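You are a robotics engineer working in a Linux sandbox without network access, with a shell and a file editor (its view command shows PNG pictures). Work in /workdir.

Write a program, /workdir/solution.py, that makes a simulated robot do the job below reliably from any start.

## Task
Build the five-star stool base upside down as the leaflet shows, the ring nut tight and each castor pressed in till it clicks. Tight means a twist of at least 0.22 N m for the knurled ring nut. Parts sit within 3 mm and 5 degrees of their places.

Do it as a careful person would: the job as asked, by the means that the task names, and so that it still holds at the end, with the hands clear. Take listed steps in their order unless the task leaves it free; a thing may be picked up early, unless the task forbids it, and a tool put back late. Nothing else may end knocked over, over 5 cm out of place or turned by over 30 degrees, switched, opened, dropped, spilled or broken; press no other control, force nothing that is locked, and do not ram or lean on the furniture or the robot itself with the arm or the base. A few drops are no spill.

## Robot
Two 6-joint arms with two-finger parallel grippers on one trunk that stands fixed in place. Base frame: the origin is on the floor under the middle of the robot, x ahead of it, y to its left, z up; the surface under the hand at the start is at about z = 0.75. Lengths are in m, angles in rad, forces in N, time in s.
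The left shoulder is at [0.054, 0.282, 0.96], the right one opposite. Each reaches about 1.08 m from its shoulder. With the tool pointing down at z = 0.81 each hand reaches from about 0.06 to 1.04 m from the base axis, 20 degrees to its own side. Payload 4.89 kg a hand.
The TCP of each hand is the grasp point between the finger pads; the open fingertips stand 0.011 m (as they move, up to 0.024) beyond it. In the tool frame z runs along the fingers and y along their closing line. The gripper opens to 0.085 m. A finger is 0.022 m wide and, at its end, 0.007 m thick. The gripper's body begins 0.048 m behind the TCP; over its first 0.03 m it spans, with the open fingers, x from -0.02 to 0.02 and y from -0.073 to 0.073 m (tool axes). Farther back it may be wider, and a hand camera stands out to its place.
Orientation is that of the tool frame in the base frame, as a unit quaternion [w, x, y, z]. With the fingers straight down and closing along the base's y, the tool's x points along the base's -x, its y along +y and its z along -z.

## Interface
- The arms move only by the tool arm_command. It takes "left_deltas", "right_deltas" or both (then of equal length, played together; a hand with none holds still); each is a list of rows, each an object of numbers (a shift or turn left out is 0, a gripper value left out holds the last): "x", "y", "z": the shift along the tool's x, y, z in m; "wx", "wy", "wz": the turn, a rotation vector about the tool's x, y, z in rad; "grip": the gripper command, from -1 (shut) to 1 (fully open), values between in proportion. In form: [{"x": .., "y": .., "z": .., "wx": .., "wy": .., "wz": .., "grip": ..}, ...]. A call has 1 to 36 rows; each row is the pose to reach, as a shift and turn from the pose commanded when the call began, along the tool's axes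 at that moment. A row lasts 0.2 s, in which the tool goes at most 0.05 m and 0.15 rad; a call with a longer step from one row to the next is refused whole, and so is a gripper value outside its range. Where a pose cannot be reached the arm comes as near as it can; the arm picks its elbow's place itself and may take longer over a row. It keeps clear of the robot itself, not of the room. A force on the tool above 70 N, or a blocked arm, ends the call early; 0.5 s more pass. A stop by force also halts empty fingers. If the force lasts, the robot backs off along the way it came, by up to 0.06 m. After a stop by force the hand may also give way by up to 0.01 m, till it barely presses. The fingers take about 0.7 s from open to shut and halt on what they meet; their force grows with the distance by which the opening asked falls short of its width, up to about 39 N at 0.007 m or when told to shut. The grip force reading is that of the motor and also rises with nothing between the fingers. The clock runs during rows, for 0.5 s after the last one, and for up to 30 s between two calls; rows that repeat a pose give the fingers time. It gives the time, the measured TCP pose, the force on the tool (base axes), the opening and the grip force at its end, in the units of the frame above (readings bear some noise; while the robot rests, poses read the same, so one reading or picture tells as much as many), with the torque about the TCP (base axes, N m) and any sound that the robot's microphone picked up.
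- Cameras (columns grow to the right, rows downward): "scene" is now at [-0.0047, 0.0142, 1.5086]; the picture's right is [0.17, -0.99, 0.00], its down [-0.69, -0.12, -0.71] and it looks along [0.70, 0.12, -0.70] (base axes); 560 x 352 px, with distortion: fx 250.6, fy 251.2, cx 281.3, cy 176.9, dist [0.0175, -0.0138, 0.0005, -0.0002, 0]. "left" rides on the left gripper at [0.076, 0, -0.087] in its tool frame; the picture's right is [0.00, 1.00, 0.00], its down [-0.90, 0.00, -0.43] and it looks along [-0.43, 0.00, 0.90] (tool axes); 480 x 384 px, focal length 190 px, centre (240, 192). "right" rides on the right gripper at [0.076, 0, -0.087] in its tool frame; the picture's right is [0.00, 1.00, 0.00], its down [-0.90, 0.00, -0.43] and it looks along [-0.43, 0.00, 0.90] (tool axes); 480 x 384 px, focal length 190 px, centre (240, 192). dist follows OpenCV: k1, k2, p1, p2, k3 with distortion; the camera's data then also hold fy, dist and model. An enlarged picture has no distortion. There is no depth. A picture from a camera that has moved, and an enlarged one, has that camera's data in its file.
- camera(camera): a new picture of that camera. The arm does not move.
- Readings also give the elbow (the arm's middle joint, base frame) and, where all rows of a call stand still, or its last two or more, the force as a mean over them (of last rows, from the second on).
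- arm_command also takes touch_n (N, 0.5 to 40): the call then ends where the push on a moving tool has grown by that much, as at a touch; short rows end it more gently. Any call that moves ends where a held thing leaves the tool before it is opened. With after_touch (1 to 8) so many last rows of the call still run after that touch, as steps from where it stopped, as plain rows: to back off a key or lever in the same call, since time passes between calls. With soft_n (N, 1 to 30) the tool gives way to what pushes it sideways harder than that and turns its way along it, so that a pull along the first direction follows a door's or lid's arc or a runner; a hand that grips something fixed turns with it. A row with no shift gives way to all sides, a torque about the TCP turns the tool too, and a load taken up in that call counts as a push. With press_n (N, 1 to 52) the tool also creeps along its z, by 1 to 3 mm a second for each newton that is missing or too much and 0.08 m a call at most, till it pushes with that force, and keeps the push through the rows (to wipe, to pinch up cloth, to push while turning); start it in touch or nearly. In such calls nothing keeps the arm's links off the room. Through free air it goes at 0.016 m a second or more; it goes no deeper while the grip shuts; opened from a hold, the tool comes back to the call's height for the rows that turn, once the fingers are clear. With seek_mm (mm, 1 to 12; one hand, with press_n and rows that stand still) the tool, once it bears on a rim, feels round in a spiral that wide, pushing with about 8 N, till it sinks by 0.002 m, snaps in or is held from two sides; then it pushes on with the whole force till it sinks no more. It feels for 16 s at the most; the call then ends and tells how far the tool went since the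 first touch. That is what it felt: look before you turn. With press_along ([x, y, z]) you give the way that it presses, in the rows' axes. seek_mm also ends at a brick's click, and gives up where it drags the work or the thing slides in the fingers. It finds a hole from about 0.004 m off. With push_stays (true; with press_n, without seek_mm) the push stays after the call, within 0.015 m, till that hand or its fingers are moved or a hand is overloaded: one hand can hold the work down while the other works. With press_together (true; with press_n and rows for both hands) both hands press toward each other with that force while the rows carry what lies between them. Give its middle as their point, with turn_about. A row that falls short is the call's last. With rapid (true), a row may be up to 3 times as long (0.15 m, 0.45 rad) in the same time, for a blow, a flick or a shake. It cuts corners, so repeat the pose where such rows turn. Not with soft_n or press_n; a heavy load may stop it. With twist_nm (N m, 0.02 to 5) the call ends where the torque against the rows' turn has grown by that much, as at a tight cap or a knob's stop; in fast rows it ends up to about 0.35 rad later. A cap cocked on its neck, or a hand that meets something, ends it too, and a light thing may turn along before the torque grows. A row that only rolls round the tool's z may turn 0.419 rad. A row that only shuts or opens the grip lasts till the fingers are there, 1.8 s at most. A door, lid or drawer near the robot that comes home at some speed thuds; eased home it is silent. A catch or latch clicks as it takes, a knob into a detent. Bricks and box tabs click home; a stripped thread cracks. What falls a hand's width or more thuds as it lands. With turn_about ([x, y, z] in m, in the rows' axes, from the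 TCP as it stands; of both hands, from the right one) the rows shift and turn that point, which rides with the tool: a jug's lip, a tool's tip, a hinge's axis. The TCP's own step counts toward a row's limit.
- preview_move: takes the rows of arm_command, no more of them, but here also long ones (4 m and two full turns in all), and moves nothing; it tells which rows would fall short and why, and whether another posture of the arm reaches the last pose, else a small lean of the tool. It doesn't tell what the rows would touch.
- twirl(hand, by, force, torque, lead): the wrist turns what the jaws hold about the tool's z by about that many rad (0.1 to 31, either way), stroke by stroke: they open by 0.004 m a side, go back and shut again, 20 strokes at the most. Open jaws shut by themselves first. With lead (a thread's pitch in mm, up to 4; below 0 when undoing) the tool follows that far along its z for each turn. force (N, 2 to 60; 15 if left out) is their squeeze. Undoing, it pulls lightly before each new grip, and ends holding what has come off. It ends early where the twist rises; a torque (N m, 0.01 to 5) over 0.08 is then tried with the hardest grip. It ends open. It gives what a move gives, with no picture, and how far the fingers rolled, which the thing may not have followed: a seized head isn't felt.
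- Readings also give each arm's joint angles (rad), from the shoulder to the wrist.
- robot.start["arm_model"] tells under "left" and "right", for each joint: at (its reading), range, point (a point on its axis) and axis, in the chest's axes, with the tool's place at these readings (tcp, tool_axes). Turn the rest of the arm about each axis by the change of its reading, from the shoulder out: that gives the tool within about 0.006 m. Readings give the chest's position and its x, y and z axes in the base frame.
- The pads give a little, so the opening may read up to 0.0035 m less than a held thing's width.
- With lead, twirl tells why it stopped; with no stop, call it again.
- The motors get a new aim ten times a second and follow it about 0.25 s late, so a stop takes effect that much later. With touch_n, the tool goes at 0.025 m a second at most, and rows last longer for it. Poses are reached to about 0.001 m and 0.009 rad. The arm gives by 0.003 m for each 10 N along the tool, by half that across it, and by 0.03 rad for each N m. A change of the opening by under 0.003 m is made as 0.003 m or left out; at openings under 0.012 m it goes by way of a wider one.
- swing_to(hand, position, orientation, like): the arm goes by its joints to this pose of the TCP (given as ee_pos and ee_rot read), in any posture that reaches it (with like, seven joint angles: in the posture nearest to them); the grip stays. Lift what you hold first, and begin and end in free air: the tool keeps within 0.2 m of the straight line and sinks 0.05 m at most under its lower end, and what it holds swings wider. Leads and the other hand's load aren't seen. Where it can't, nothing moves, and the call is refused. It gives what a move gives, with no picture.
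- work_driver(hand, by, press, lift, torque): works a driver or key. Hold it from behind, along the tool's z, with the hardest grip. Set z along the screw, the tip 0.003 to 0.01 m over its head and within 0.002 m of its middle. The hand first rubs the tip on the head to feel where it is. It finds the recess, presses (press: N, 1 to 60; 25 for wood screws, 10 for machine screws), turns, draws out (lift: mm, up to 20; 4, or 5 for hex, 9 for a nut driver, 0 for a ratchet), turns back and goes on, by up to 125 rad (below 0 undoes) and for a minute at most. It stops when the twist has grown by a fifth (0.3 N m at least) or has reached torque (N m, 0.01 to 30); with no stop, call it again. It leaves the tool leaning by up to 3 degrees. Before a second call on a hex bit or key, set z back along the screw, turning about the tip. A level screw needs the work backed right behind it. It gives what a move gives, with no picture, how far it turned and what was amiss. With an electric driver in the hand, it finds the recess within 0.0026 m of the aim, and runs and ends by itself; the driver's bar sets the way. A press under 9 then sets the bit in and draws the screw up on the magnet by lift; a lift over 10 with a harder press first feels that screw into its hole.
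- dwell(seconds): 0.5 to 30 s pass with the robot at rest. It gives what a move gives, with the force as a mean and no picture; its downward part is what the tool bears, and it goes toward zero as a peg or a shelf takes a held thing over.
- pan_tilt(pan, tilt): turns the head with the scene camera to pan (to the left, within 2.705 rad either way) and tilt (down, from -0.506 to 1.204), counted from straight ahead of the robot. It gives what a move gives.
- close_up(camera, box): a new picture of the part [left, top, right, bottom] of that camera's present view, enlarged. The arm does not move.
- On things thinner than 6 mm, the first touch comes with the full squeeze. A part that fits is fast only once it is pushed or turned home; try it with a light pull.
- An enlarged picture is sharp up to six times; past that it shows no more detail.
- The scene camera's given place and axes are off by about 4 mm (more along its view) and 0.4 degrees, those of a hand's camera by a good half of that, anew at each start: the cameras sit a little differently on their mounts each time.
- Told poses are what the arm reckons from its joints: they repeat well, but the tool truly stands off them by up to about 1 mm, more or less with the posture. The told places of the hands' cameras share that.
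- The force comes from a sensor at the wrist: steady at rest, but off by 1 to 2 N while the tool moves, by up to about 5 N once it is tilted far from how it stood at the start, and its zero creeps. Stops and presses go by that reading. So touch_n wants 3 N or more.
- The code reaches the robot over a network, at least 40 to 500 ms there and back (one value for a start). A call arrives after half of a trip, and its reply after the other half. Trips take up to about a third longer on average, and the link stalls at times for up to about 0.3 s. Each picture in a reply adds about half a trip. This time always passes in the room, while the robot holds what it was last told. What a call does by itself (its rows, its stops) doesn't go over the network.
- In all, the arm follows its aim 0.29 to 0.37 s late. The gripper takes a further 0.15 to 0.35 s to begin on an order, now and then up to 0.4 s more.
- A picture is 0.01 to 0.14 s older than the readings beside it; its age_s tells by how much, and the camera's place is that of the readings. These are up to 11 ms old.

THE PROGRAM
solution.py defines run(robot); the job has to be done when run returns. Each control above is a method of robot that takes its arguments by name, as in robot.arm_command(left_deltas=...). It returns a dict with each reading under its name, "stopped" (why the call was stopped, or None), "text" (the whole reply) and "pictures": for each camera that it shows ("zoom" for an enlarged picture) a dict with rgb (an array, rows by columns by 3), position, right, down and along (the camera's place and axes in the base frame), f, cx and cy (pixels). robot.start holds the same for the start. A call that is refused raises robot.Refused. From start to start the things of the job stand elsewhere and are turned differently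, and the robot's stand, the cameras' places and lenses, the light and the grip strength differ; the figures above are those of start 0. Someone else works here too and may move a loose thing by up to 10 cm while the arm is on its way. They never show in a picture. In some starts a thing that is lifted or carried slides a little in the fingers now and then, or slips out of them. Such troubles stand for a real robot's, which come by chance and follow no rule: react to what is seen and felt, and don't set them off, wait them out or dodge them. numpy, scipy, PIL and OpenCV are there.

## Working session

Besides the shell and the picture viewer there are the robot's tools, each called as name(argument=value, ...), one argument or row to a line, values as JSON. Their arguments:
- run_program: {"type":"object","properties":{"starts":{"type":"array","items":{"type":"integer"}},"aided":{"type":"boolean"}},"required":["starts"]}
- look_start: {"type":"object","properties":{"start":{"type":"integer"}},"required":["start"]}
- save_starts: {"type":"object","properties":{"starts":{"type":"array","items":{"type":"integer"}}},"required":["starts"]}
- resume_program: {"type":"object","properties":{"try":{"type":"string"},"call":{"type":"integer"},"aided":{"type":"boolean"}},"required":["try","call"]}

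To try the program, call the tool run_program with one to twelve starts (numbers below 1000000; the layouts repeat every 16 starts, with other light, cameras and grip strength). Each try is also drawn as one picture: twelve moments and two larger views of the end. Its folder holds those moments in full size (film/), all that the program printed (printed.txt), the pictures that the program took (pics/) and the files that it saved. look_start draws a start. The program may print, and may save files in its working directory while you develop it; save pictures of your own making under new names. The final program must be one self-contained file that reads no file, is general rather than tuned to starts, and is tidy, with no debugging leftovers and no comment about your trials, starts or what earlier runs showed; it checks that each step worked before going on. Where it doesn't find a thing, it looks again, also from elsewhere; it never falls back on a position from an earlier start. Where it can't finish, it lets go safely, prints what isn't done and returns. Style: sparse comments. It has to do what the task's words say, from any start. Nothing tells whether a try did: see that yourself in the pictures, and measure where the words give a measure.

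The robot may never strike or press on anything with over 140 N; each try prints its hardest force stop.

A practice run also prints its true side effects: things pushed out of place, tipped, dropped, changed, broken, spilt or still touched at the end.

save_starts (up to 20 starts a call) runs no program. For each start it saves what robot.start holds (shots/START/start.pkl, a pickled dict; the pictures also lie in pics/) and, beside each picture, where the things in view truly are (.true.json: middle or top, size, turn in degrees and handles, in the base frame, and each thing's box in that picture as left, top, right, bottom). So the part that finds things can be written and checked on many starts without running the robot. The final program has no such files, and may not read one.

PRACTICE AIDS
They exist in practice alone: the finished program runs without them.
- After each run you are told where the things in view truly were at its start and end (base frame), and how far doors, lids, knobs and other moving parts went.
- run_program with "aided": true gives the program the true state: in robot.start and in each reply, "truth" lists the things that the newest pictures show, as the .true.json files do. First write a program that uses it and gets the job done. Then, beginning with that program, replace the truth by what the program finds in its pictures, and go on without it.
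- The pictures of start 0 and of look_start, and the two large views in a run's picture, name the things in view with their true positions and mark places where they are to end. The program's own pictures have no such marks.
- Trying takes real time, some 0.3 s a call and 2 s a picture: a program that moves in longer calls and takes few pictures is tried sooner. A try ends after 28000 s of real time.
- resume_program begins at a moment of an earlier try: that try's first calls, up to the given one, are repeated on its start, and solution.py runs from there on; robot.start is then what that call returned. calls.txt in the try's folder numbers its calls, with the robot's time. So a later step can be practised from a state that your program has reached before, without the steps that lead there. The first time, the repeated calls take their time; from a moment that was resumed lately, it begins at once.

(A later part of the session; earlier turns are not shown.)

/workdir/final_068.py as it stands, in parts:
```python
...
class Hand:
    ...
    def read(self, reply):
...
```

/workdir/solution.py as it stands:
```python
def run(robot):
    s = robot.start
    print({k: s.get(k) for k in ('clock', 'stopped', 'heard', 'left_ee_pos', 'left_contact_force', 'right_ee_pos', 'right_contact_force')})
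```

resume_program(
  try="068_start178",
  call=383,
)

```text
start 178: the program ran to its end; ended at 802 s after 0 calls; force stops 0; side effects: none; picture: runs/069_start178/film.png
truly, at the start (base frame, m): slotted hub middle [0.727, 0.112, 0.783], turned -71.0 degrees; aluminium leg middle [0.607, 0.475, 0.777], turned -90.0 degrees; nylon sleeve middle [0.77, -0.122, 0.771], turned -25.0 degrees; aluminium leg middle [0.663, 0.475, 0.777], turned -90.0 degrees; nylon sleeve middle [0.608, -0.181, 0.771], turned 158.0 degrees; aluminium leg middle [0.719, 0.475, 0.777], turned -90.0 degrees; nylon sleeve middle [0.738, -0.186, 0.771], turned 117.0 degrees; aluminium leg middle [0.775, 0.475, 0.777], turned -90.0 degrees; nylon sleeve middle [0.982, -0.141, 0.762], turned 117.0 degrees; aluminium leg middle [0.831, 0.475, 0.777], turned -90.0 degrees; nylon sleeve middle [0.805, -0.021, 0.762], turned -22.0 degrees; retaining plate middle [0.922, 0.52, 0.767], turned -90.0 degrees; push-in castor middle [0.628, -0.287, 0.783], turned -25.0 degrees; push-in castor middle [0.636, -0.112, 0.783], turned 69.0 degrees; push-in castor middle [0.718, -0.267, 0.784], turned 172.0 degrees; push-in castor middle [0.82, -0.213, 0.803], turned -90.0 degrees
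truly, at the end (base frame, m): slotted hub middle [0.722, 0.132, 0.783], turned -58.0 degrees; aluminium leg middle [0.759, 0.242, 0.768], turned 71.0 degrees; nylon sleeve middle [0.557, 0.021, 0.776], turned -17.0 degrees; aluminium leg middle [0.625, 0.204, 0.768], turned 143.0 degrees; nylon sleeve middle [0.564, 0.249, 0.776], turned -161.0 degrees; aluminium leg middle [0.838, 0.126, 0.768], turned -1.0 degrees; nylon sleeve middle [0.913, 0.124, 0.776], turned 151.0 degrees; aluminium leg middle [0.751, 0.015, 0.768], turned -73.0 degrees; nylon sleeve middle [0.773, -0.057, 0.776], turned 119.0 degrees; aluminium leg middle [0.619, 0.064, 0.768], turned -145.0 degrees; nylon sleeve middle [0.783, 0.313, 0.776], turned -7.0 degrees; retaining plate middle [0.719, 0.129, 0.794], turned -121.0 degrees; push-in castor middle [0.628, -0.287, 0.783], turned -25.0 degrees; push-in castor middle [0.636, -0.112, 0.783], turned 69.0 degrees; push-in castor middle [0.718, -0.267, 0.784], turned 172.0 degrees; push-in castor middle [0.82, -0.366, 0.777], turned -95.0 degrees
{'clock': 801.7, 'stopped': None, 'heard': None, 'left_ee_pos': [0.7386, 0.1333, 1.1278], 'left_contact_force': [0.3, 0.6, 0.4], 'right_ee_pos': [0.4121, -0.6196, 1.1502], 'right_contact_force': [-1.2, 0.0, 0.0]}
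```

resume_program(
  try="068_start178",
  call=285,
)

```text
start 178: the program ran to its end; ended at 613 s after 0 calls; force stops 0; side effects: none; picture: runs/070_start178/film.png
truly, at the start (base frame, m): slotted hub middle [0.727, 0.112, 0.783], turned -71.0 degrees; aluminium leg middle [0.607, 0.475, 0.777], turned -90.0 degrees; nylon sleeve middle [0.77, -0.122, 0.771], turned -25.0 degrees; aluminium leg middle [0.663, 0.475, 0.777], turned -90.0 degrees; nylon sleeve middle [0.608, -0.181, 0.771], turned 158.0 degrees; aluminium leg middle [0.719, 0.475, 0.777], turned -90.0 degrees; nylon sleeve middle [0.738, -0.186, 0.771], turned 117.0 degrees; aluminium leg middle [0.775, 0.475, 0.777], turned -90.0 degrees; nylon sleeve middle [0.982, -0.141, 0.762], turned 117.0 degrees; aluminium leg middle [0.831, 0.475, 0.777], turned -90.0 degrees; nylon sleeve middle [0.805, -0.021, 0.762], turned -22.0 degrees; retaining plate middle [0.922, 0.52, 0.767], turned -90.0 degrees; push-in castor middle [0.628, -0.287, 0.783], turned -25.0 degrees; push-in castor middle [0.636, -0.112, 0.783], turned 69.0 degrees; push-in castor middle [0.718, -0.267, 0.784], turned 172.0 degrees; push-in castor middle [0.82, -0.213, 0.803], turned -90.0 degrees
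truly, at the end (base frame, m): slotted hub middle [0.722, 0.132, 0.783], turned -58.0 degrees; aluminium leg middle [0.76, 0.242, 0.768], turned 71.0 degrees; nylon sleeve middle [0.77, -0.122, 0.771], turned -25.0 degrees; aluminium leg middle [0.625, 0.204, 0.768], turned 143.0 degrees; nylon sleeve middle [0.608, -0.181, 0.771], turned 158.0 degrees; aluminium leg middle [0.838, 0.126, 0.768], turned -1.0 degrees; nylon sleeve middle [0.738, -0.186, 0.771], turned 117.0 degrees; aluminium leg middle [0.751, 0.015, 0.768], turned -73.0 degrees; nylon sleeve middle [0.982, -0.141, 0.762], turned 117.0 degrees; aluminium leg middle [0.619, 0.064, 0.768], turned -145.0 degrees; nylon sleeve middle [0.636, 0.291, 0.762], turned -7.0 degrees; retaining plate middle [0.719, 0.129, 0.794], turned -121.0 degrees; push-in castor middle [0.628, -0.287, 0.783], turned -25.0 degrees; push-in castor middle [0.636, -0.112, 0.783], turned 69.0 degrees; push-in castor middle [0.718, -0.267, 0.784], turned 172.0 degrees; push-in castor middle [0.82, -0.213, 0.803], turned -90.0 degrees
{'clock': 612.7, 'stopped': None, 'heard': None, 'left_ee_pos': [0.737, 0.1322, 1.128], 'left_contact_force': [-0.8, 0.9, 0.2], 'right_ee_pos': [0.4104, -0.6201, 1.1509], 'right_contact_force': [-1.1, -0.3, 0.5]}
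```

resume_program(
  try="068_start178",
  call=478,
)

```text
start 178: the program ran to its end; ended at 1009 s after 0 calls; force stops 0; side effects: kd castor4 is still touched; picture: runs/071_start178/film.png
truly, at the start (base frame, m): slotted hub middle [0.727, 0.112, 0.783], turned -71.0 degrees; aluminium leg middle [0.607, 0.475, 0.777], turned -90.0 degrees; nylon sleeve middle [0.77, -0.122, 0.771], turned -25.0 degrees; aluminium leg middle [0.663, 0.475, 0.777], turned -90.0 degrees; nylon sleeve middle [0.608, -0.181, 0.771], turned 158.0 degrees; aluminium leg middle [0.719, 0.475, 0.777], turned -90.0 degrees; nylon sleeve middle [0.738, -0.186, 0.771], turned 117.0 degrees; aluminium leg middle [0.775, 0.475, 0.777], turned -90.0 degrees; nylon sleeve middle [0.982, -0.141, 0.762], turned 117.0 degrees; aluminium leg middle [0.831, 0.475, 0.777], turned -90.0 degrees; nylon sleeve middle [0.805, -0.021, 0.762], turned -22.0 degrees; retaining plate middle [0.922, 0.52, 0.767], turned -90.0 degrees; push-in castor middle [0.628, -0.287, 0.783], turned -25.0 degrees; push-in castor middle [0.636, -0.112, 0.783], turned 69.0 degrees; push-in castor middle [0.718, -0.267, 0.784], turned 172.0 degrees; push-in castor middle [0.82, -0.213, 0.803], turned -90.0 degrees
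truly, at the end (base frame, m): slotted hub middle [0.722, 0.132, 0.783], turned -58.0 degrees; aluminium leg middle [0.759, 0.242, 0.768], turned 71.0 degrees; nylon sleeve middle [0.558, 0.019, 0.776], turned -20.0 degrees; aluminium leg middle [0.625, 0.204, 0.768], turned 143.0 degrees; nylon sleeve middle [0.564, 0.249, 0.776], turned -161.0 degrees; aluminium leg middle [0.838, 0.126, 0.768], turned -1.0 degrees; nylon sleeve middle [0.913, 0.124, 0.776], turned 151.0 degrees; aluminium leg middle [0.751, 0.015, 0.768], turned -73.0 degrees; nylon sleeve middle [0.774, -0.057, 0.776], turned 119.0 degrees; aluminium leg middle [0.62, 0.063, 0.768], turned -145.0 degrees; nylon sleeve middle [0.784, 0.313, 0.776], turned -7.0 degrees; retaining plate middle [0.719, 0.129, 0.794], turned -121.0 degrees; push-in castor middle [0.778, -0.072, 0.81], turned -73.0 degrees; push-in castor middle [0.636, -0.112, 0.783], turned 69.0 degrees; push-in castor middle [0.789, 0.328, 0.81], turned 71.0 degrees; push-in castor middle [0.556, 0.017, 0.827], turned -87.0 degrees
{'clock': 1009.0, 'stopped': None, 'heard': None, 'left_ee_pos': [0.4108, 0.7204, 1.1508], 'left_contact_force': [0.3, 1.2, 0.6], 'right_ee_pos': [0.5576, 0.0015, 0.856], 'right_contact_force': [2.3, 0.6, -2.5]}
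```

```bash
cd /workdir; sed -n '285p;383p;466,480p' runs/068_start178/calls.txt | tr '\n' ';'; grep -H "" runs/05[2-9]_start140/printed.txt runs/06[0-3]_start140/printed.txt 2>/dev/null | cut -c1-250 | head -14
```

```text
285 612.7 s close_up;383 801.7 s close_up;466 990.8 s close_up;467 993.4 s arm_command;468 994.7 s arm_command;469 995.0 s close_up;470 997.7 s arm_command;471 998.9 s arm_command;472 1000.4 s arm_command;473 1001.8 s arm_command;474 1003.1 s arm_command;475 1004.5 s arm_command;476 1006.0 s arm_command;477 1006.4 s close_up;478 1008.6 s arm_command;479 1009.8 s arm_command;480 1011.0 s arm_command;runs/052_start140/printed.txt:The base is built.
runs/053_start140/printed.txt:{'stopped': None, 'clock': 1205.5, 'left_ee_pos': [0.7896, 0.316, 0.8602], 'left_contact_force': [-0.3, -0.2, -0.8], 'left_wrist_torque': [0.02, -0.03, 0.0], 'left_finger_gap': 0.0661}
runs/054_start140/printed.txt:{'stopped': None, 'clock': 839.2, 'left_ee_pos': [0.409, 0.72, 1.1506], 'left_contact_force': [-0.4, -0.5, 0.0], 'left_wrist_torque': [0.05, -0.05, 0.0], 'left_finger_gap': 0.0325}
runs/055_start140/printed.txt:{'stopped': None, 'left_ee_pos': [0.9992, 0.3138, 0.8301], 'left_contact_force': [0.5, 1.1, 0.4], 'left_finger_gap': 0.0745, 'right_ee_pos': [0.4082, -0.6201, 1.1511], 'right_contact_force': [1.0, 0.6, 0.2], 'right_finge
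runs/056_start140/printed.txt:{'stopped': 'stopped in row 4 (left hand): the torque grew by the amount asked; the commanded pose is now the measured one', 'left_ee_pos': [0.722, 0.1312, 0.8239], 'left_contact_force': [0.0, -1.5, -0.8], 'left_finger_g
runs/057_start140/printed.txt:{'stopped': None, 'left_ee_pos': [0.7224, 0.1314, 0.8238], 'left_contact_force': [-0.3, 0.1, -0.4], 'left_finger_gap': 0.0684, 'right_ee_pos': [0.7689, -0.0306, 0.7877], 'right_contact_force': [1.1, 0.4, -0.7], 'right_fi
runs/058_start140/printed.txt:{'stopped': None, 'left_ee_pos': [0.4093, 0.72, 1.1554], 'left_contact_force': [-0.4, 0.1, -0.2], 'left_finger_gap': 0.0331, 'right_ee_pos': [0.7762, -0.0551, 0.8707], 'right_contact_force': [0.1, -0.4, -0.7], 'right_fin
runs/059_start140/printed.txt:{'stopped': None, 'left_ee_pos': [0.4087, 0.72, 1.1557], 'left_contact_force': [-0.5, 0.1, -0.1], 'left_finger_gap': 0.0331, 'right_ee_pos': [0.7756, -0.0528, 0.8524], 'right_contact_force': [-2.7, 0.8, 20.2], 'right_fin
runs/060_start140/printed.txt:clock: 807.7
runs/060_start140/printed.txt:right_ee_pos: [0.7755, -0.0527, 0.8524]
runs/060_start140/printed.txt:right_ee_rot: [0.022, 0.598, 0.801, -0.012]
runs/060_start140/printed.txt:right_contact_force: [-0.1, 0.0, 0.6]
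runs/060_start140/printed.txt:right_mean force: [-0.12, 0.14, 0.41]
runs/060_start140/printed.txt:right_wrist_torque: [0.0, -0.03, 0.01]
```

```bash
cd /workdir; cp final_068.py solution.py; ls runs | tail -20; ls keep | tail; for f in runs/068_start178/solution.py keep/068_start178/solution.py; do [ -f $f ] && cmp solution.py $f && echo same $f; done; wc solution.py; python3 -c "import ast;ast.parse(open('solution.py').read())"; grep -n "open(\|import \|#" solution.py | head -80
```

```text
065_start164
065_start165
065_start166
066_start162
067_start162
068_start167
068_start168
068_start169
068_start170
068_start171
068_start172
068_start173
068_start174
068_start175
068_start176
068_start177
068_start178
069_start178
070_start178
071_start178
050_start121
050_start124
050_start127
051_start136
051_start140
051_start142
065_start162
065_start163
068_start168
068_start178
same runs/068_start178/solution.py
same keep/068_start178/solution.py
 1949 11693 94512 solution.py
6:from collections import namedtuple
7:from functools import cached_property, reduce
8:from itertools import cycle, product
10:import cv2
11:import numpy as np
12:from numpy.linalg import inv, norm
13:from scipy.spatial.distance import cdist
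14:from scipy.spatial.transform import Rotation
22:# ---------------------------------------------------------------- geometry
95:# ---------------------------------------------------------------- part models
378:# ---------------------------------------------------------------- vision
720:# ---------------------------------------------------------------- what lies on the bench
880:        # A sleeve is so plain that print or a bevel can pass for one.
932:# ---------------------------------------------------------------- arms
1088:# ---------------------------------------------------------------- grips and their choice
1233:        # What stands beside the bench is unknown, so the links stay over the bench or before it.
1404:# ---------------------------------------------------------------- the job
1461:    # moving
1493:    # looking
1578:    # handling
1857:    # the order of work
```

run_program(
  starts=[179,180,181,182],
)

```text
start 179: the program ran to its end; ended at 1182 s after 612 calls; force stops 0; side effects: none; picture: runs/072_start179/film.png
truly, at the start (base frame, m): slotted hub middle [0.78, 0.237, 0.783], turned -13.0 degrees; aluminium leg middle [0.607, 0.574, 0.777], turned -90.0 degrees; nylon sleeve middle [0.683, -0.083, 0.772], turned 76.0 degrees; aluminium leg middle [0.663, 0.574, 0.777], turned -90.0 degrees; nylon sleeve middle [0.755, -0.104, 0.771], turned 113.0 degrees; aluminium leg middle [0.719, 0.574, 0.777], turned -90.0 degrees; nylon sleeve middle [0.683, -0.129, 0.771], turned -125.0 degrees; aluminium leg middle [0.775, 0.574, 0.777], turned -90.0 degrees; nylon sleeve middle [0.797, -0.049, 0.771], turned -14.0 degrees; aluminium leg middle [0.831, 0.574, 0.777], turned -90.0 degrees; nylon sleeve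 middle [0.918, -0.07, 0.771], turned 61.0 degrees; retaining plate middle [0.922, 0.62, 0.767], turned -90.0 degrees; push-in castor middle [0.599, -0.202, 0.783], turned 0.0 degrees; push-in castor middle [0.618, -0.112, 0.783], turned 12.0 degrees; push-in castor middle [0.702, -0.189, 0.783], turned 85.0 degrees; push-in castor middle [0.847, -0.108, 0.783], turned 69.0 degrees
truly, at the end (base frame, m): slotted hub middle [0.73, 0.231, 0.783], turned 14.0 degrees; aluminium leg middle [0.639, 0.303, 0.768], turned 140.0 degrees; nylon sleeve middle [0.926, 0.213, 0.776], turned 85.0 degrees; aluminium leg middle [0.775, 0.338, 0.768], turned 68.0 degrees; nylon sleeve middle [0.804, 0.408, 0.776], turned 147.0 degrees; aluminium leg middle [0.76, 0.111, 0.768], turned -76.0 degrees; aluminium leg middle [0.85, 0.218, 0.768], turned -4.0 degrees; nylon sleeve middle [0.581, 0.352, 0.776], turned 19.0 degrees; aluminium leg middle [0.629, 0.163, 0.768], turned -148.0 degrees; nylon sleeve middle [0.779, 0.038, 0.776], turned 63.0 degrees; retaining plate middle [0.731, 0.226, 0.794], turned -124.0 degrees; push-in castor middle [0.783, 0.022, 0.81], turned -75.0 degrees; push-in castor middle [0.569, 0.362, 0.81], turned 139.0 degrees; push-in castor middle [0.552, 0.115, 0.81], turned -147.0 degrees; push-in castor middle [0.81, 0.422, 0.81], turned 68.0 degrees; push-in castor middle [0.941, 0.212, 0.81], turned -4.0 degrees
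The base is built.

start 180: the program ran to its end; ended at 1476 s after 699 calls; force stops 0; side effects: none; picture: runs/072_start180/film.png
truly, at the start (base frame, m): slotted hub middle [0.722, 0.17, 0.783], turned 45.0 degrees; aluminium leg middle [0.631, 0.547, 0.777], turned -87.0 degrees; nylon sleeve middle [0.647, -0.109, 0.771], turned -91.0 degrees; aluminium leg middle [0.687, 0.55, 0.777], turned -87.0 degrees; nylon sleeve middle [0.736, -0.064, 0.771], turned -96.0 degrees; aluminium leg middle [0.743, 0.553, 0.777], turned -87.0 degrees; nylon sleeve middle [0.728, 0.01, 0.759], turned -175.0 degrees; aluminium leg middle [0.799, 0.557, 0.777], turned -87.0 degrees; nylon sleeve middle [0.976, -0.074, 0.762], turned 18.0 degrees; aluminium leg middle [0.855, 0.56, 0.777], turned -87.0 degrees; nylon sleeve middle [0.841, -0.027, 0.771], turned 49.0 degrees; retaining plate middle [0.943, 0.611, 0.767], turned -87.0 degrees; push-in castor middle [0.595, -0.209, 0.783], turned -14.0 degrees; push-in castor middle [0.713, -0.13, 0.785], turned 36.0 degrees; push-in castor middle [0.795, -0.203, 0.783], turned -1.0 degrees; push-in castor middle [0.866, -0.117, 0.785], turned 175.0 degrees
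truly, at the end (base frame, m): slotted hub middle [0.728, 0.221, 0.783], turned 15.0 degrees; aluminium leg middle [0.761, 0.103, 0.768], turned -74.0 degrees; nylon sleeve middle [0.579, 0.34, 0.776], turned -53.0 degrees; aluminium leg middle [0.772, 0.328, 0.768], turned 69.0 degrees; nylon sleeve middle [0.799, 0.399, 0.776], turned -52.0 degrees; aluminium leg middle [0.849, 0.211, 0.768], turned -3.0 degrees; nylon sleeve middle [0.566, 0.111, 0.776], turned 135.0 degrees; aluminium leg middle [0.637, 0.292, 0.768], turned 141.0 degrees; nylon sleeve middle [0.781, 0.03, 0.776], turned 17.0 degrees; aluminium leg middle [0.63, 0.152, 0.768], turned -147.0 degrees; nylon sleeve middle [0.925, 0.207, 0.776], turned 61.0 degrees; retaining plate middle [0.73, 0.217, 0.794], turned -117.0 degrees; push-in castor middle [0.786, 0.015, 0.81], turned -75.0 degrees; push-in castor middle [0.553, 0.102, 0.81], turned -148.0 degrees; push-in castor middle [0.94, 0.206, 0.81], turned -4.0 degrees; push-in castor middle [0.804, 0.414, 0.81], turned 73.0 degrees
Trying again: a leg would not go in.
The base is built.

start 181: the program ran to its end; ended at 1270 s after 594 calls; force stops 0; side effects: none; picture: runs/072_start181/film.png
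truly, at the start (base frame, m): slotted hub middle [0.797, 0.175, 0.783], turned -60.0 degrees; aluminium leg middle [0.62, 0.446, 0.777], turned -88.0 degrees; nylon sleeve middle [0.762, -0.221, 0.771], turned -83.0 degrees; aluminium leg middle [0.676, 0.449, 0.777], turned -88.0 degrees; nylon sleeve middle [0.71, -0.11, 0.771], turned 2.0 degrees; aluminium leg middle [0.732, 0.451, 0.777], turned -88.0 degrees; nylon sleeve middle [0.746, -0.137, 0.771], turned -90.0 degrees; aluminium leg middle [0.788, 0.454, 0.777], turned -88.0 degrees; nylon sleeve middle [0.842, 0.013, 0.762], turned -88.0 degrees; aluminium leg middle [0.844, 0.456, 0.777], turned -88.0 degrees; nylon sleeve middle [0.848, -0.116, 0.771], turned -81.0 degrees; retaining plate middle [0.932, 0.505, 0.767], turned -88.0 degrees; push-in castor middle [0.654, -0.222, 0.783], turned -131.0 degrees; push-in castor middle [0.595, -0.185, 0.783], turned -41.0 degrees; push-in castor middle [0.661, -0.349, 0.777], turned -130.0 degrees; push-in castor middle [0.82, -0.213, 0.803], turned -90.0 degrees
truly, at the end (base frame, m): slotted hub middle [0.717, 0.122, 0.783], turned -58.0 degrees; aluminium leg middle [0.743, 0.005, 0.768], turned -76.0 degrees; nylon sleeve middle [0.55, 0.015, 0.776], turned -69.0 degrees; aluminium leg middle [0.758, 0.23, 0.768], turned 69.0 degrees; nylon sleeve middle [0.785, 0.301, 0.776], turned 25.0 degrees; aluminium leg middle [0.833, 0.114, 0.768], turned -3.0 degrees; nylon sleeve middle [0.909, 0.109, 0.776], turned -79.0 degrees; aluminium leg middle [0.613, 0.056, 0.768], turned -147.0 degrees; nylon sleeve middle [0.564, 0.245, 0.776], turned -85.0 degrees; aluminium leg middle [0.622, 0.197, 0.768], turned 140.0 degrees; nylon sleeve middle [0.762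, -0.068, 0.776], turned -76.0 degrees; retaining plate middle [0.714, 0.12, 0.794], turned -124.0 degrees; push-in castor middle [0.552, 0.255, 0.81], turned 140.0 degrees; push-in castor middle [0.791, 0.316, 0.81], turned 69.0 degrees; push-in castor middle [0.925, 0.109, 0.81], turned -2.0 degrees; push-in castor middle [0.766, -0.084, 0.81], turned -76.0 degrees
Trying again: a leg slipped out of the fingers.
The base is built.

start 182: the program ran to its end; ended at 1296 s after 680 calls; force stops 0; side effects: none; picture: runs/072_start182/film.png
truly, at the start (base frame, m): slotted hub middle [0.774, 0.265, 0.783], turned 127.0 degrees; aluminium leg middle [0.627, 0.544, 0.777], turned -86.0 degrees; nylon sleeve middle [0.629, -0.051, 0.771], turned -111.0 degrees; aluminium leg middle [0.683, 0.548, 0.777], turned -86.0 degrees; nylon sleeve middle [0.594, -0.137, 0.771], turned -3.0 degrees; aluminium leg middle [0.739, 0.552, 0.777], turned -86.0 degrees; nylon sleeve middle [0.758, -0.118, 0.771], turned 51.0 degrees; aluminium leg middle [0.795, 0.556, 0.777], turned -86.0 degrees; nylon sleeve middle [0.983, -0.009, 0.762], turned 146.0 degrees; aluminium leg middle [0.851, 0.559, 0.777], turned -86.0 degrees; nylon sleeve middle [0.951, -0.109, 0.759], turned -151.0 degrees; retaining plate middle [0.938, 0.611, 0.767], turned -86.0 degrees; push-in castor middle [0.607, -0.198, 0.803], turned -86.0 degrees; push-in castor middle [0.672, -0.121, 0.803], turned -86.0 degrees; push-in castor middle [0.738, -0.199, 0.783], turned 33.0 degrees; push-in castor middle [0.812, -0.111, 0.803], turned -86.0 degrees
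truly, at the end (base frame, m): slotted hub middle [0.721, 0.218, 0.783], turned 87.0 degrees; aluminium leg middle [0.756, 0.103, 0.768], turned -75.0 degrees; nylon sleeve middle [0.795, 0.4, 0.776], turned -75.0 degrees; aluminium leg middle [0.632, 0.293, 0.768], turned 141.0 degrees; nylon sleeve middle [0.92, 0.209, 0.776], turned 22.0 degrees; aluminium leg middle [0.768, 0.329, 0.768], turned 69.0 degrees; nylon sleeve middle [0.573, 0.34, 0.776], turned 80.0 degrees; aluminium leg middle [0.844, 0.212, 0.768], turned -3.0 degrees; nylon sleeve middle [0.562, 0.111, 0.776], turned 173.0 degrees; aluminium leg middle [0.626, 0.153, 0.768], turned -147.0 degrees; retaining plate middle [0.724, 0.218, 0.794], turned -106.0 degrees; push-in castor middle [0.801, 0.414, 0.81], turned 68.0 degrees; push-in castor middle [0.779, 0.015, 0.81], turned -76.0 degrees; push-in castor middle [0.936, 0.208, 0.81], turned -3.0 degrees; push-in castor middle [0.549, 0.103, 0.81], turned -146.0 degrees; push-in castor middle [0.561, 0.35, 0.81], turned 141.0 degrees
Trying again: a sleeve slipped out of the fingers.
Trying again: a castor shifted in the fingers.
The base is built.
```

View /workdir/runs/072_start179/film.png

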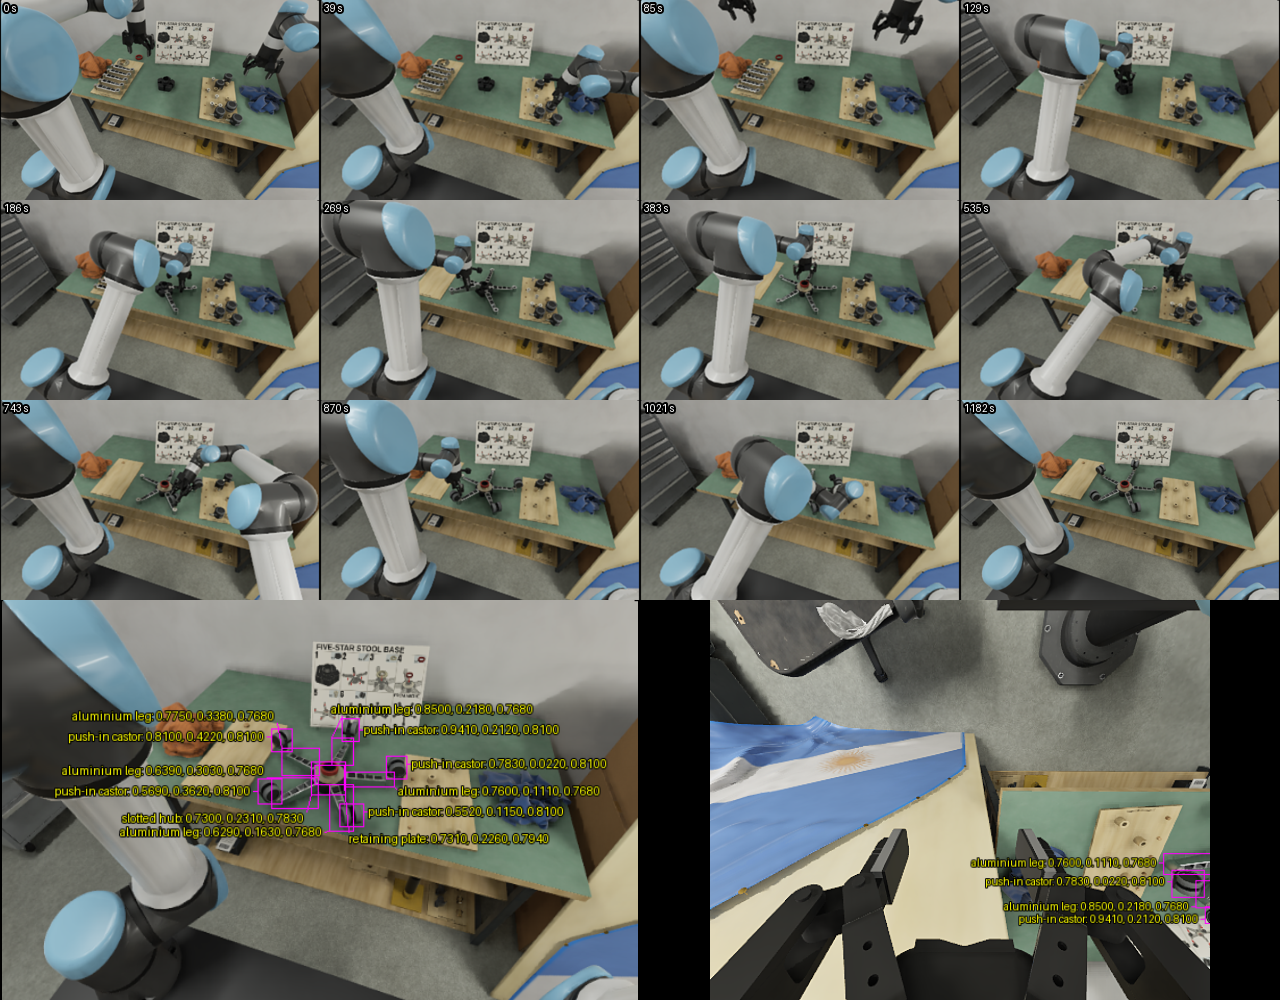

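View /workdir/runs/072_start180/film.png

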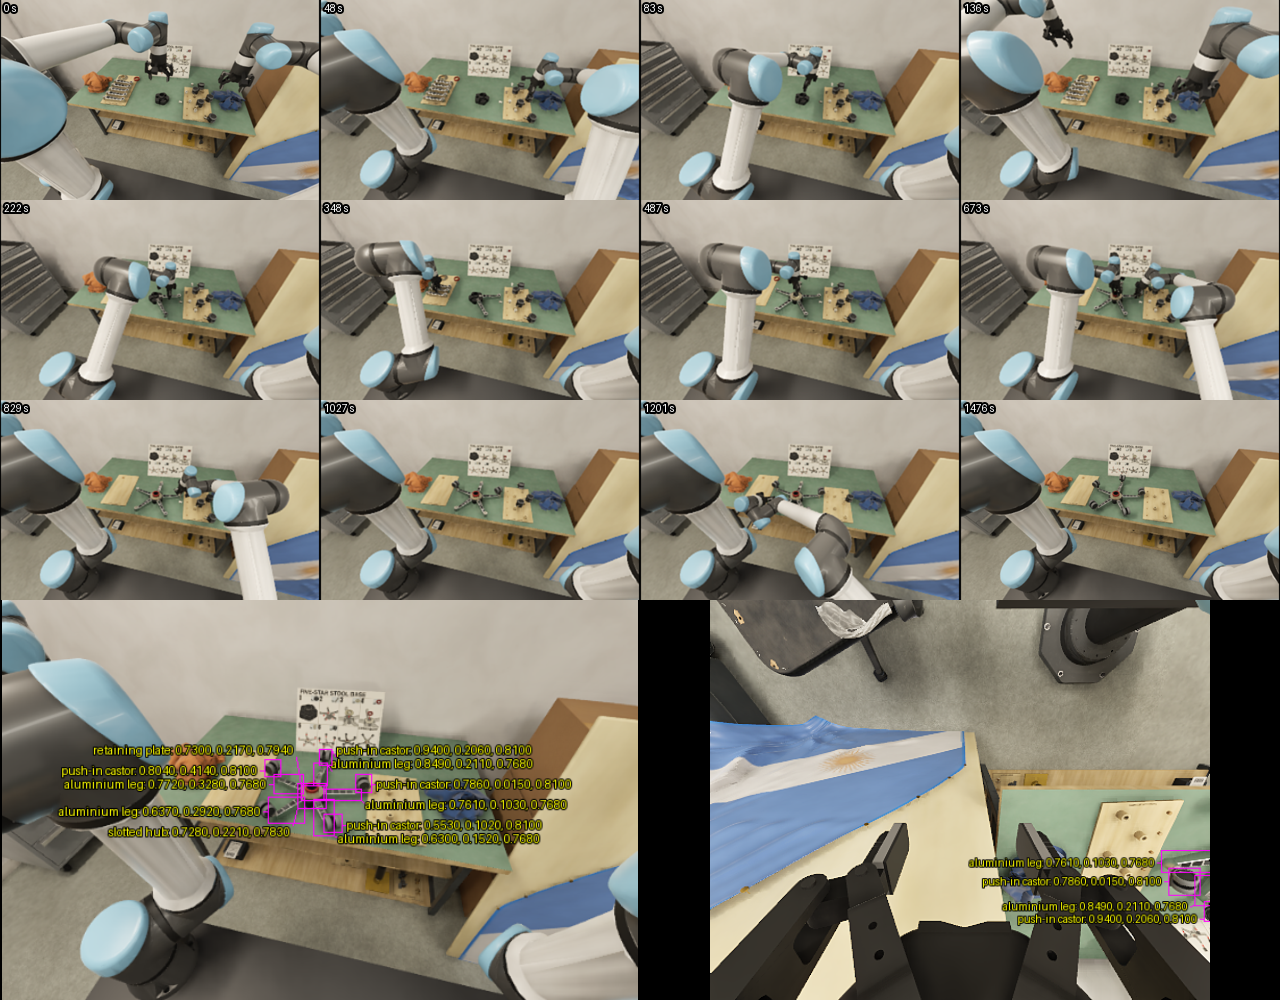

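View /workdir/runs/072_start181/film.png

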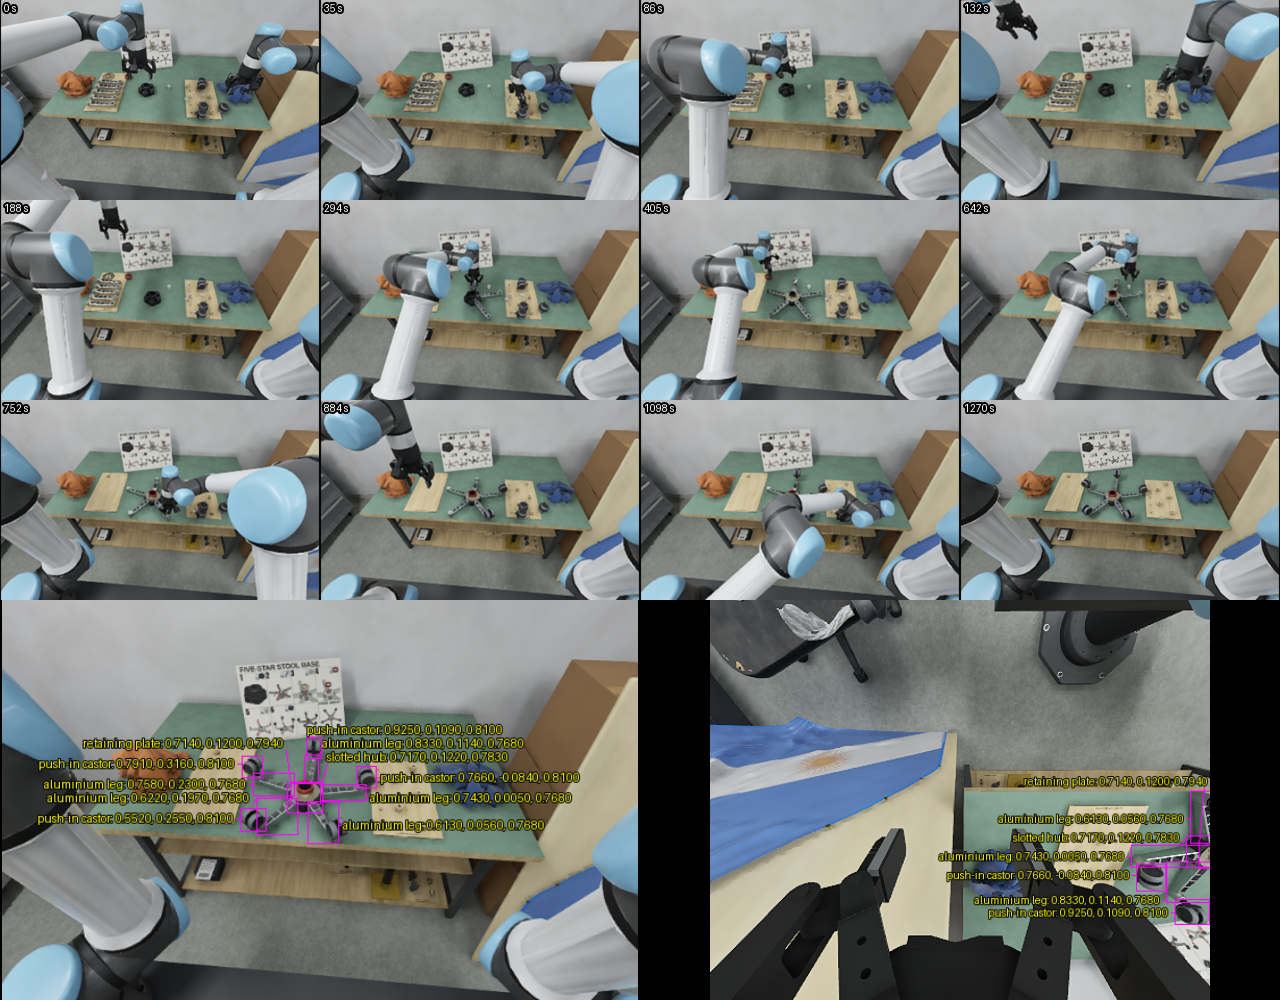

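View /workdir/runs/072_start182/film.png

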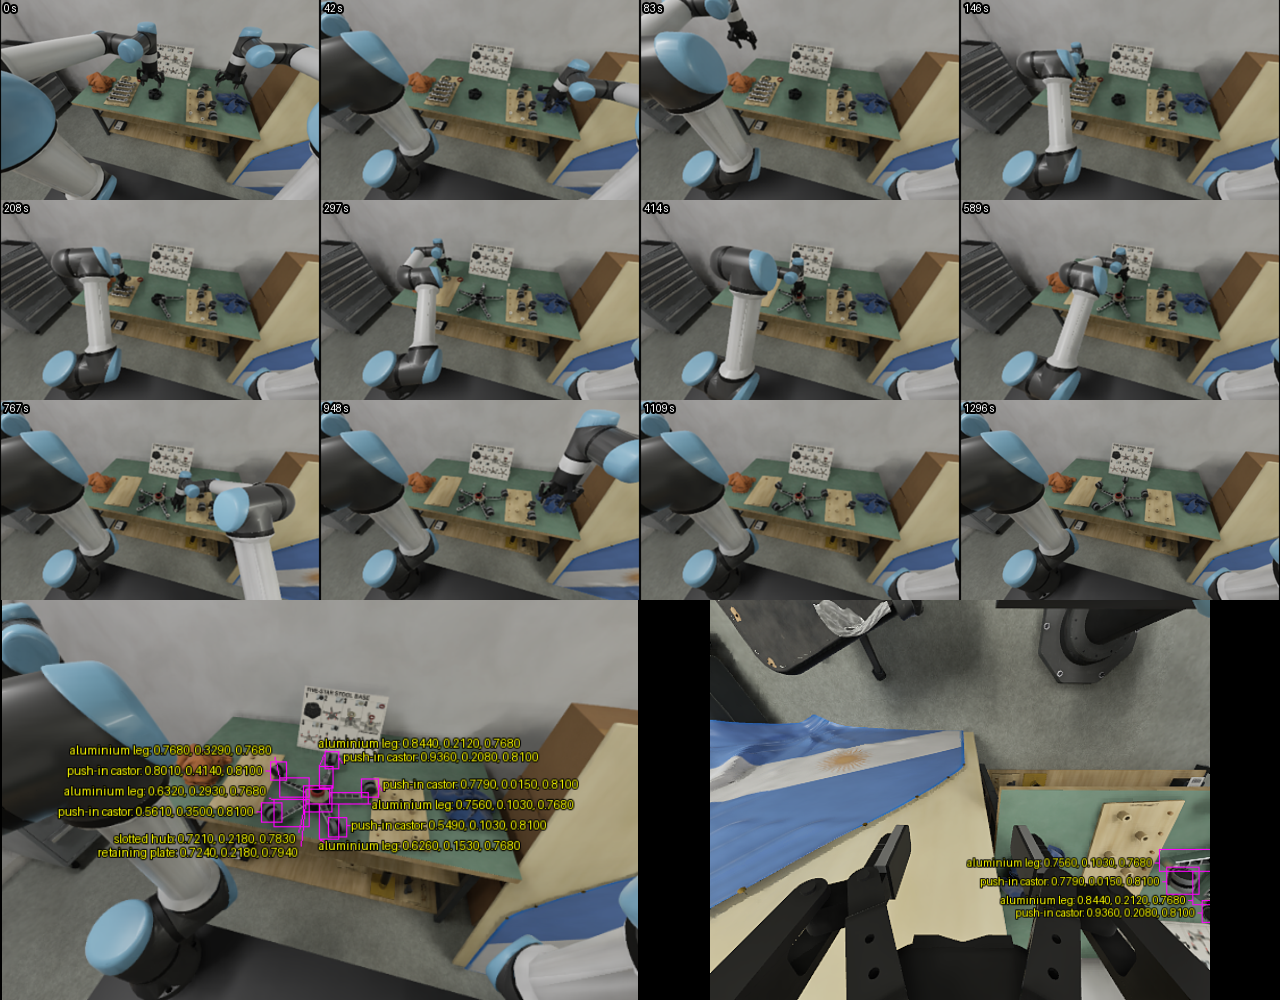

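```bash
cd /workdir; ls runs/072_start179 dev; for s in 179 180 181 182; do echo == $s; cat runs/072_start$s/printed.txt; tail -3 runs/072_start$s/calls.txt; grep -ci click runs/072_start$s/calls.txt; done; sed -n 1855,1949p solution.py
```

```text
dev:
P1.pkl
P2.pkl
P3.pkl
base.py
boss.py
cal.py
cp.py
dimfit.py
dry.py
dry2.py
dry3.py
e1.py
ed.py
f1.py
f2.py
f3.py
f4.py
f5.py
f6.py
flip.py
found
full.py
hooks.py
legs.py
mc.py
mc2.py
mc3.py
mc4.py
mk.py
mounts.pkl
new.txt
nut.py
off.py
old.txt
p1.py
p2.py
p3.py
p4.py
q.py
r162.py
rec.py
rs.py
s1.py
s2.py
s3.py
s4.py
s5.py
seq.py
sheet.py
shots.py
show.py
sol.py
stem.py
surv.py
t1.py
t10.py
t11.py
t12.py
t124.py
t127.py
t13.py
t14.py
t162.py
t163.py
t2.py
t3.py
t4.py
t5.py
t6.py
t7.py
t8.py
t9.py
thub.py
top.py
v0.py
v1.py
v2.py
yaws.py

runs/072_start179:
calls.txt
film
film.png
pics
printed.txt
solution.py
== 179
The base is built.
610 1174.8 s close_up
611 1178.3 s arm_command
612 1182.1 s arm_command
0
== 180
Trying again: a leg would not go in.
The base is built.
697 1467.8 s close_up
698 1471.7 s arm_command
699 1475.7 s arm_command
0
== 181
Trying again: a leg slipped out of the fingers.
The base is built.
592 1262.0 s close_up
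593 1265.9 s arm_command
594 1269.9 s arm_command
0
== 182
Trying again: a sleeve slipped out of the fingers.
Trying again: a castor shifted in the fingers.
The base is built.
678 1288.7 s close_up
679 1292.2 s arm_command
680 1296.0 s arm_command
0
        self.release(hand, 66)

    # the order of work

    def let_go(self):
        """Lays down whatever a hand holds, and draws the hands off."""
        for hand in self.hands:
            if hand.load and hand.gap > 5 and not hand.load.seat:
                self.set_down(hand, hand.source)
            elif hand.load or hand.pose[2, 3] < 950:
                self.release(hand, hand.gap + 12)

    def take_stock(self):
        self.let_go()
        if not self.left.calibrated:
            self.survey({HUB: 1, CASTOR: 3})
            self.calibrate(self.right, CASTOR)
            self.calibrate(self.left, HUB)
            self.bench.things.clear()
        if self.bench.seated(HUB):
            self.check_star()
        self.survey(KIT)
        self.doubts = 0

    def advance(self, shape):
        """Takes the next step toward having all parts of that shape home."""
        bench, planner = self.bench, self.planner
        planner.due = shape
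        if self.doubts:
            self.take_stock()
        for thing, seat in product(bench.loose(shape), bench.open_seats(shape)):
            if seems_seated(thing, seat) and len(bench.failures(thing)) < 2:
                thing.seat = seat
                bench.mishaps.append(shift(thing.middle))
        for thing in bench.seated(shape):
            if not thing.home:
                return {NUT: self.tighten, CASTOR: self.regrip}.get(shape, self.recheck)(thing)
        things = require(bench.loose(shape), f'a {shape.name} was not found')
        if shape is HUB:
            planner.choose_site()
        self.carry(shape in (HUB, LEG) and planner.in_the_way() or things)

    def lacking(self, shape):
        return KIT[shape] - sum(thing.home for thing in self.bench.seated(shape))

    def build(self):
        for shape in KIT:
            setbacks = []
            for _ in range(50):
                lacking = self.lacking(shape)
                if not lacking or self.doubts > 7:
                    break
                try:
                    self.advance(shape)
                except (Setback, self.robot.Refused) as trouble:
                    print(f'Trying again: {trouble}.')
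                    setbacks.append(lacking)
                    self.doubts = setbacks.count(lacking)
            if self.lacking(shape):
                return False
        return True

    def even_out(self):
        """Sets each leg straight in its slot, since the nut leaves it some play. Tells whether all are."""
        for attempt in range(8):
            try:
                self.let_go()
                self.gauge()
                askew = [castor for castor in self.bench.seated(CASTOR)
                         if abs(skew(castor.seat.parent.seat.parent)) > (0.5 + 0.1 * attempt) * DEG]
                if not askew:
                    return True
                for castor in askew:
                    self.swing(castor)
            except (Setback, self.robot.Refused) as trouble:
                print(f'Trying again: {trouble}.')
        return False

    def finish(self):
        for _ in range(3):
            try:
                self.let_go()
                for hand in self.hands:
                    self.park(hand)
                return
            except (Setback, self.robot.Refused) as trouble:
                print(f'Trying again: {trouble}.')


def run(robot):
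    job = Job(robot)
    done = job.build() and job.even_out()
    job.finish()
    undone = [f'fitting {job.lacking(shape)} x {shape.name}' for shape in KIT if job.lacking(shape)]
    print('The base is built.' if done else 'Not done: ' + ', '.join(undone or ['setting the legs straight']))
```

```bash
cd /workdir; wc -c dev/yaws.py; head -c 5000 dev/yaws.py
```

```text
967 dev/yaws.py
import pickle,sys,numpy as np,re
d='/workdir/runs/'+sys.argv[1]
T=pickle.load(open(d+'/truth.pkl','rb'))
marks=[(int(l[1:].split()[0]),l.split('] ',1)[1][:34].strip()) for l in open(d+'/log.txt') if re.search(r'\] (carry|SETBACK|.*twist|.*snap|.*straight)',l)]
w=lambda a:(a+36)%72-36
last=None;state={};hub=None
for call,tr in T:
    while marks and marks[0][0]<call:
        m=marks.pop(0)
        if len(sys.argv)>2 or 'SETBACK' in m[1] or 'nut' in m[1] or 'plate' in m[1]: print('     ',*m)
    for t in tr:
        if t['name']=='slotted hub': hub=t
    if not hub: continue
    for t in tr:
        if t['name']=='aluminium leg' and t['centre'][2]<0.7695 and np.linalg.norm(np.subtract(t['centre'],hub['centre']))<0.13:
            state[round(t['yaw']/72)%5]=t['yaw']
    now=(hub['yaw'],[state[k] for k in sorted(state)])
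    if now!=last and state: print(call,'hub',hub['centre'][:2],now[0],'legs',now[1],'rel',[w(a-now[0]+18) for a in now[1]])
    last=now
```

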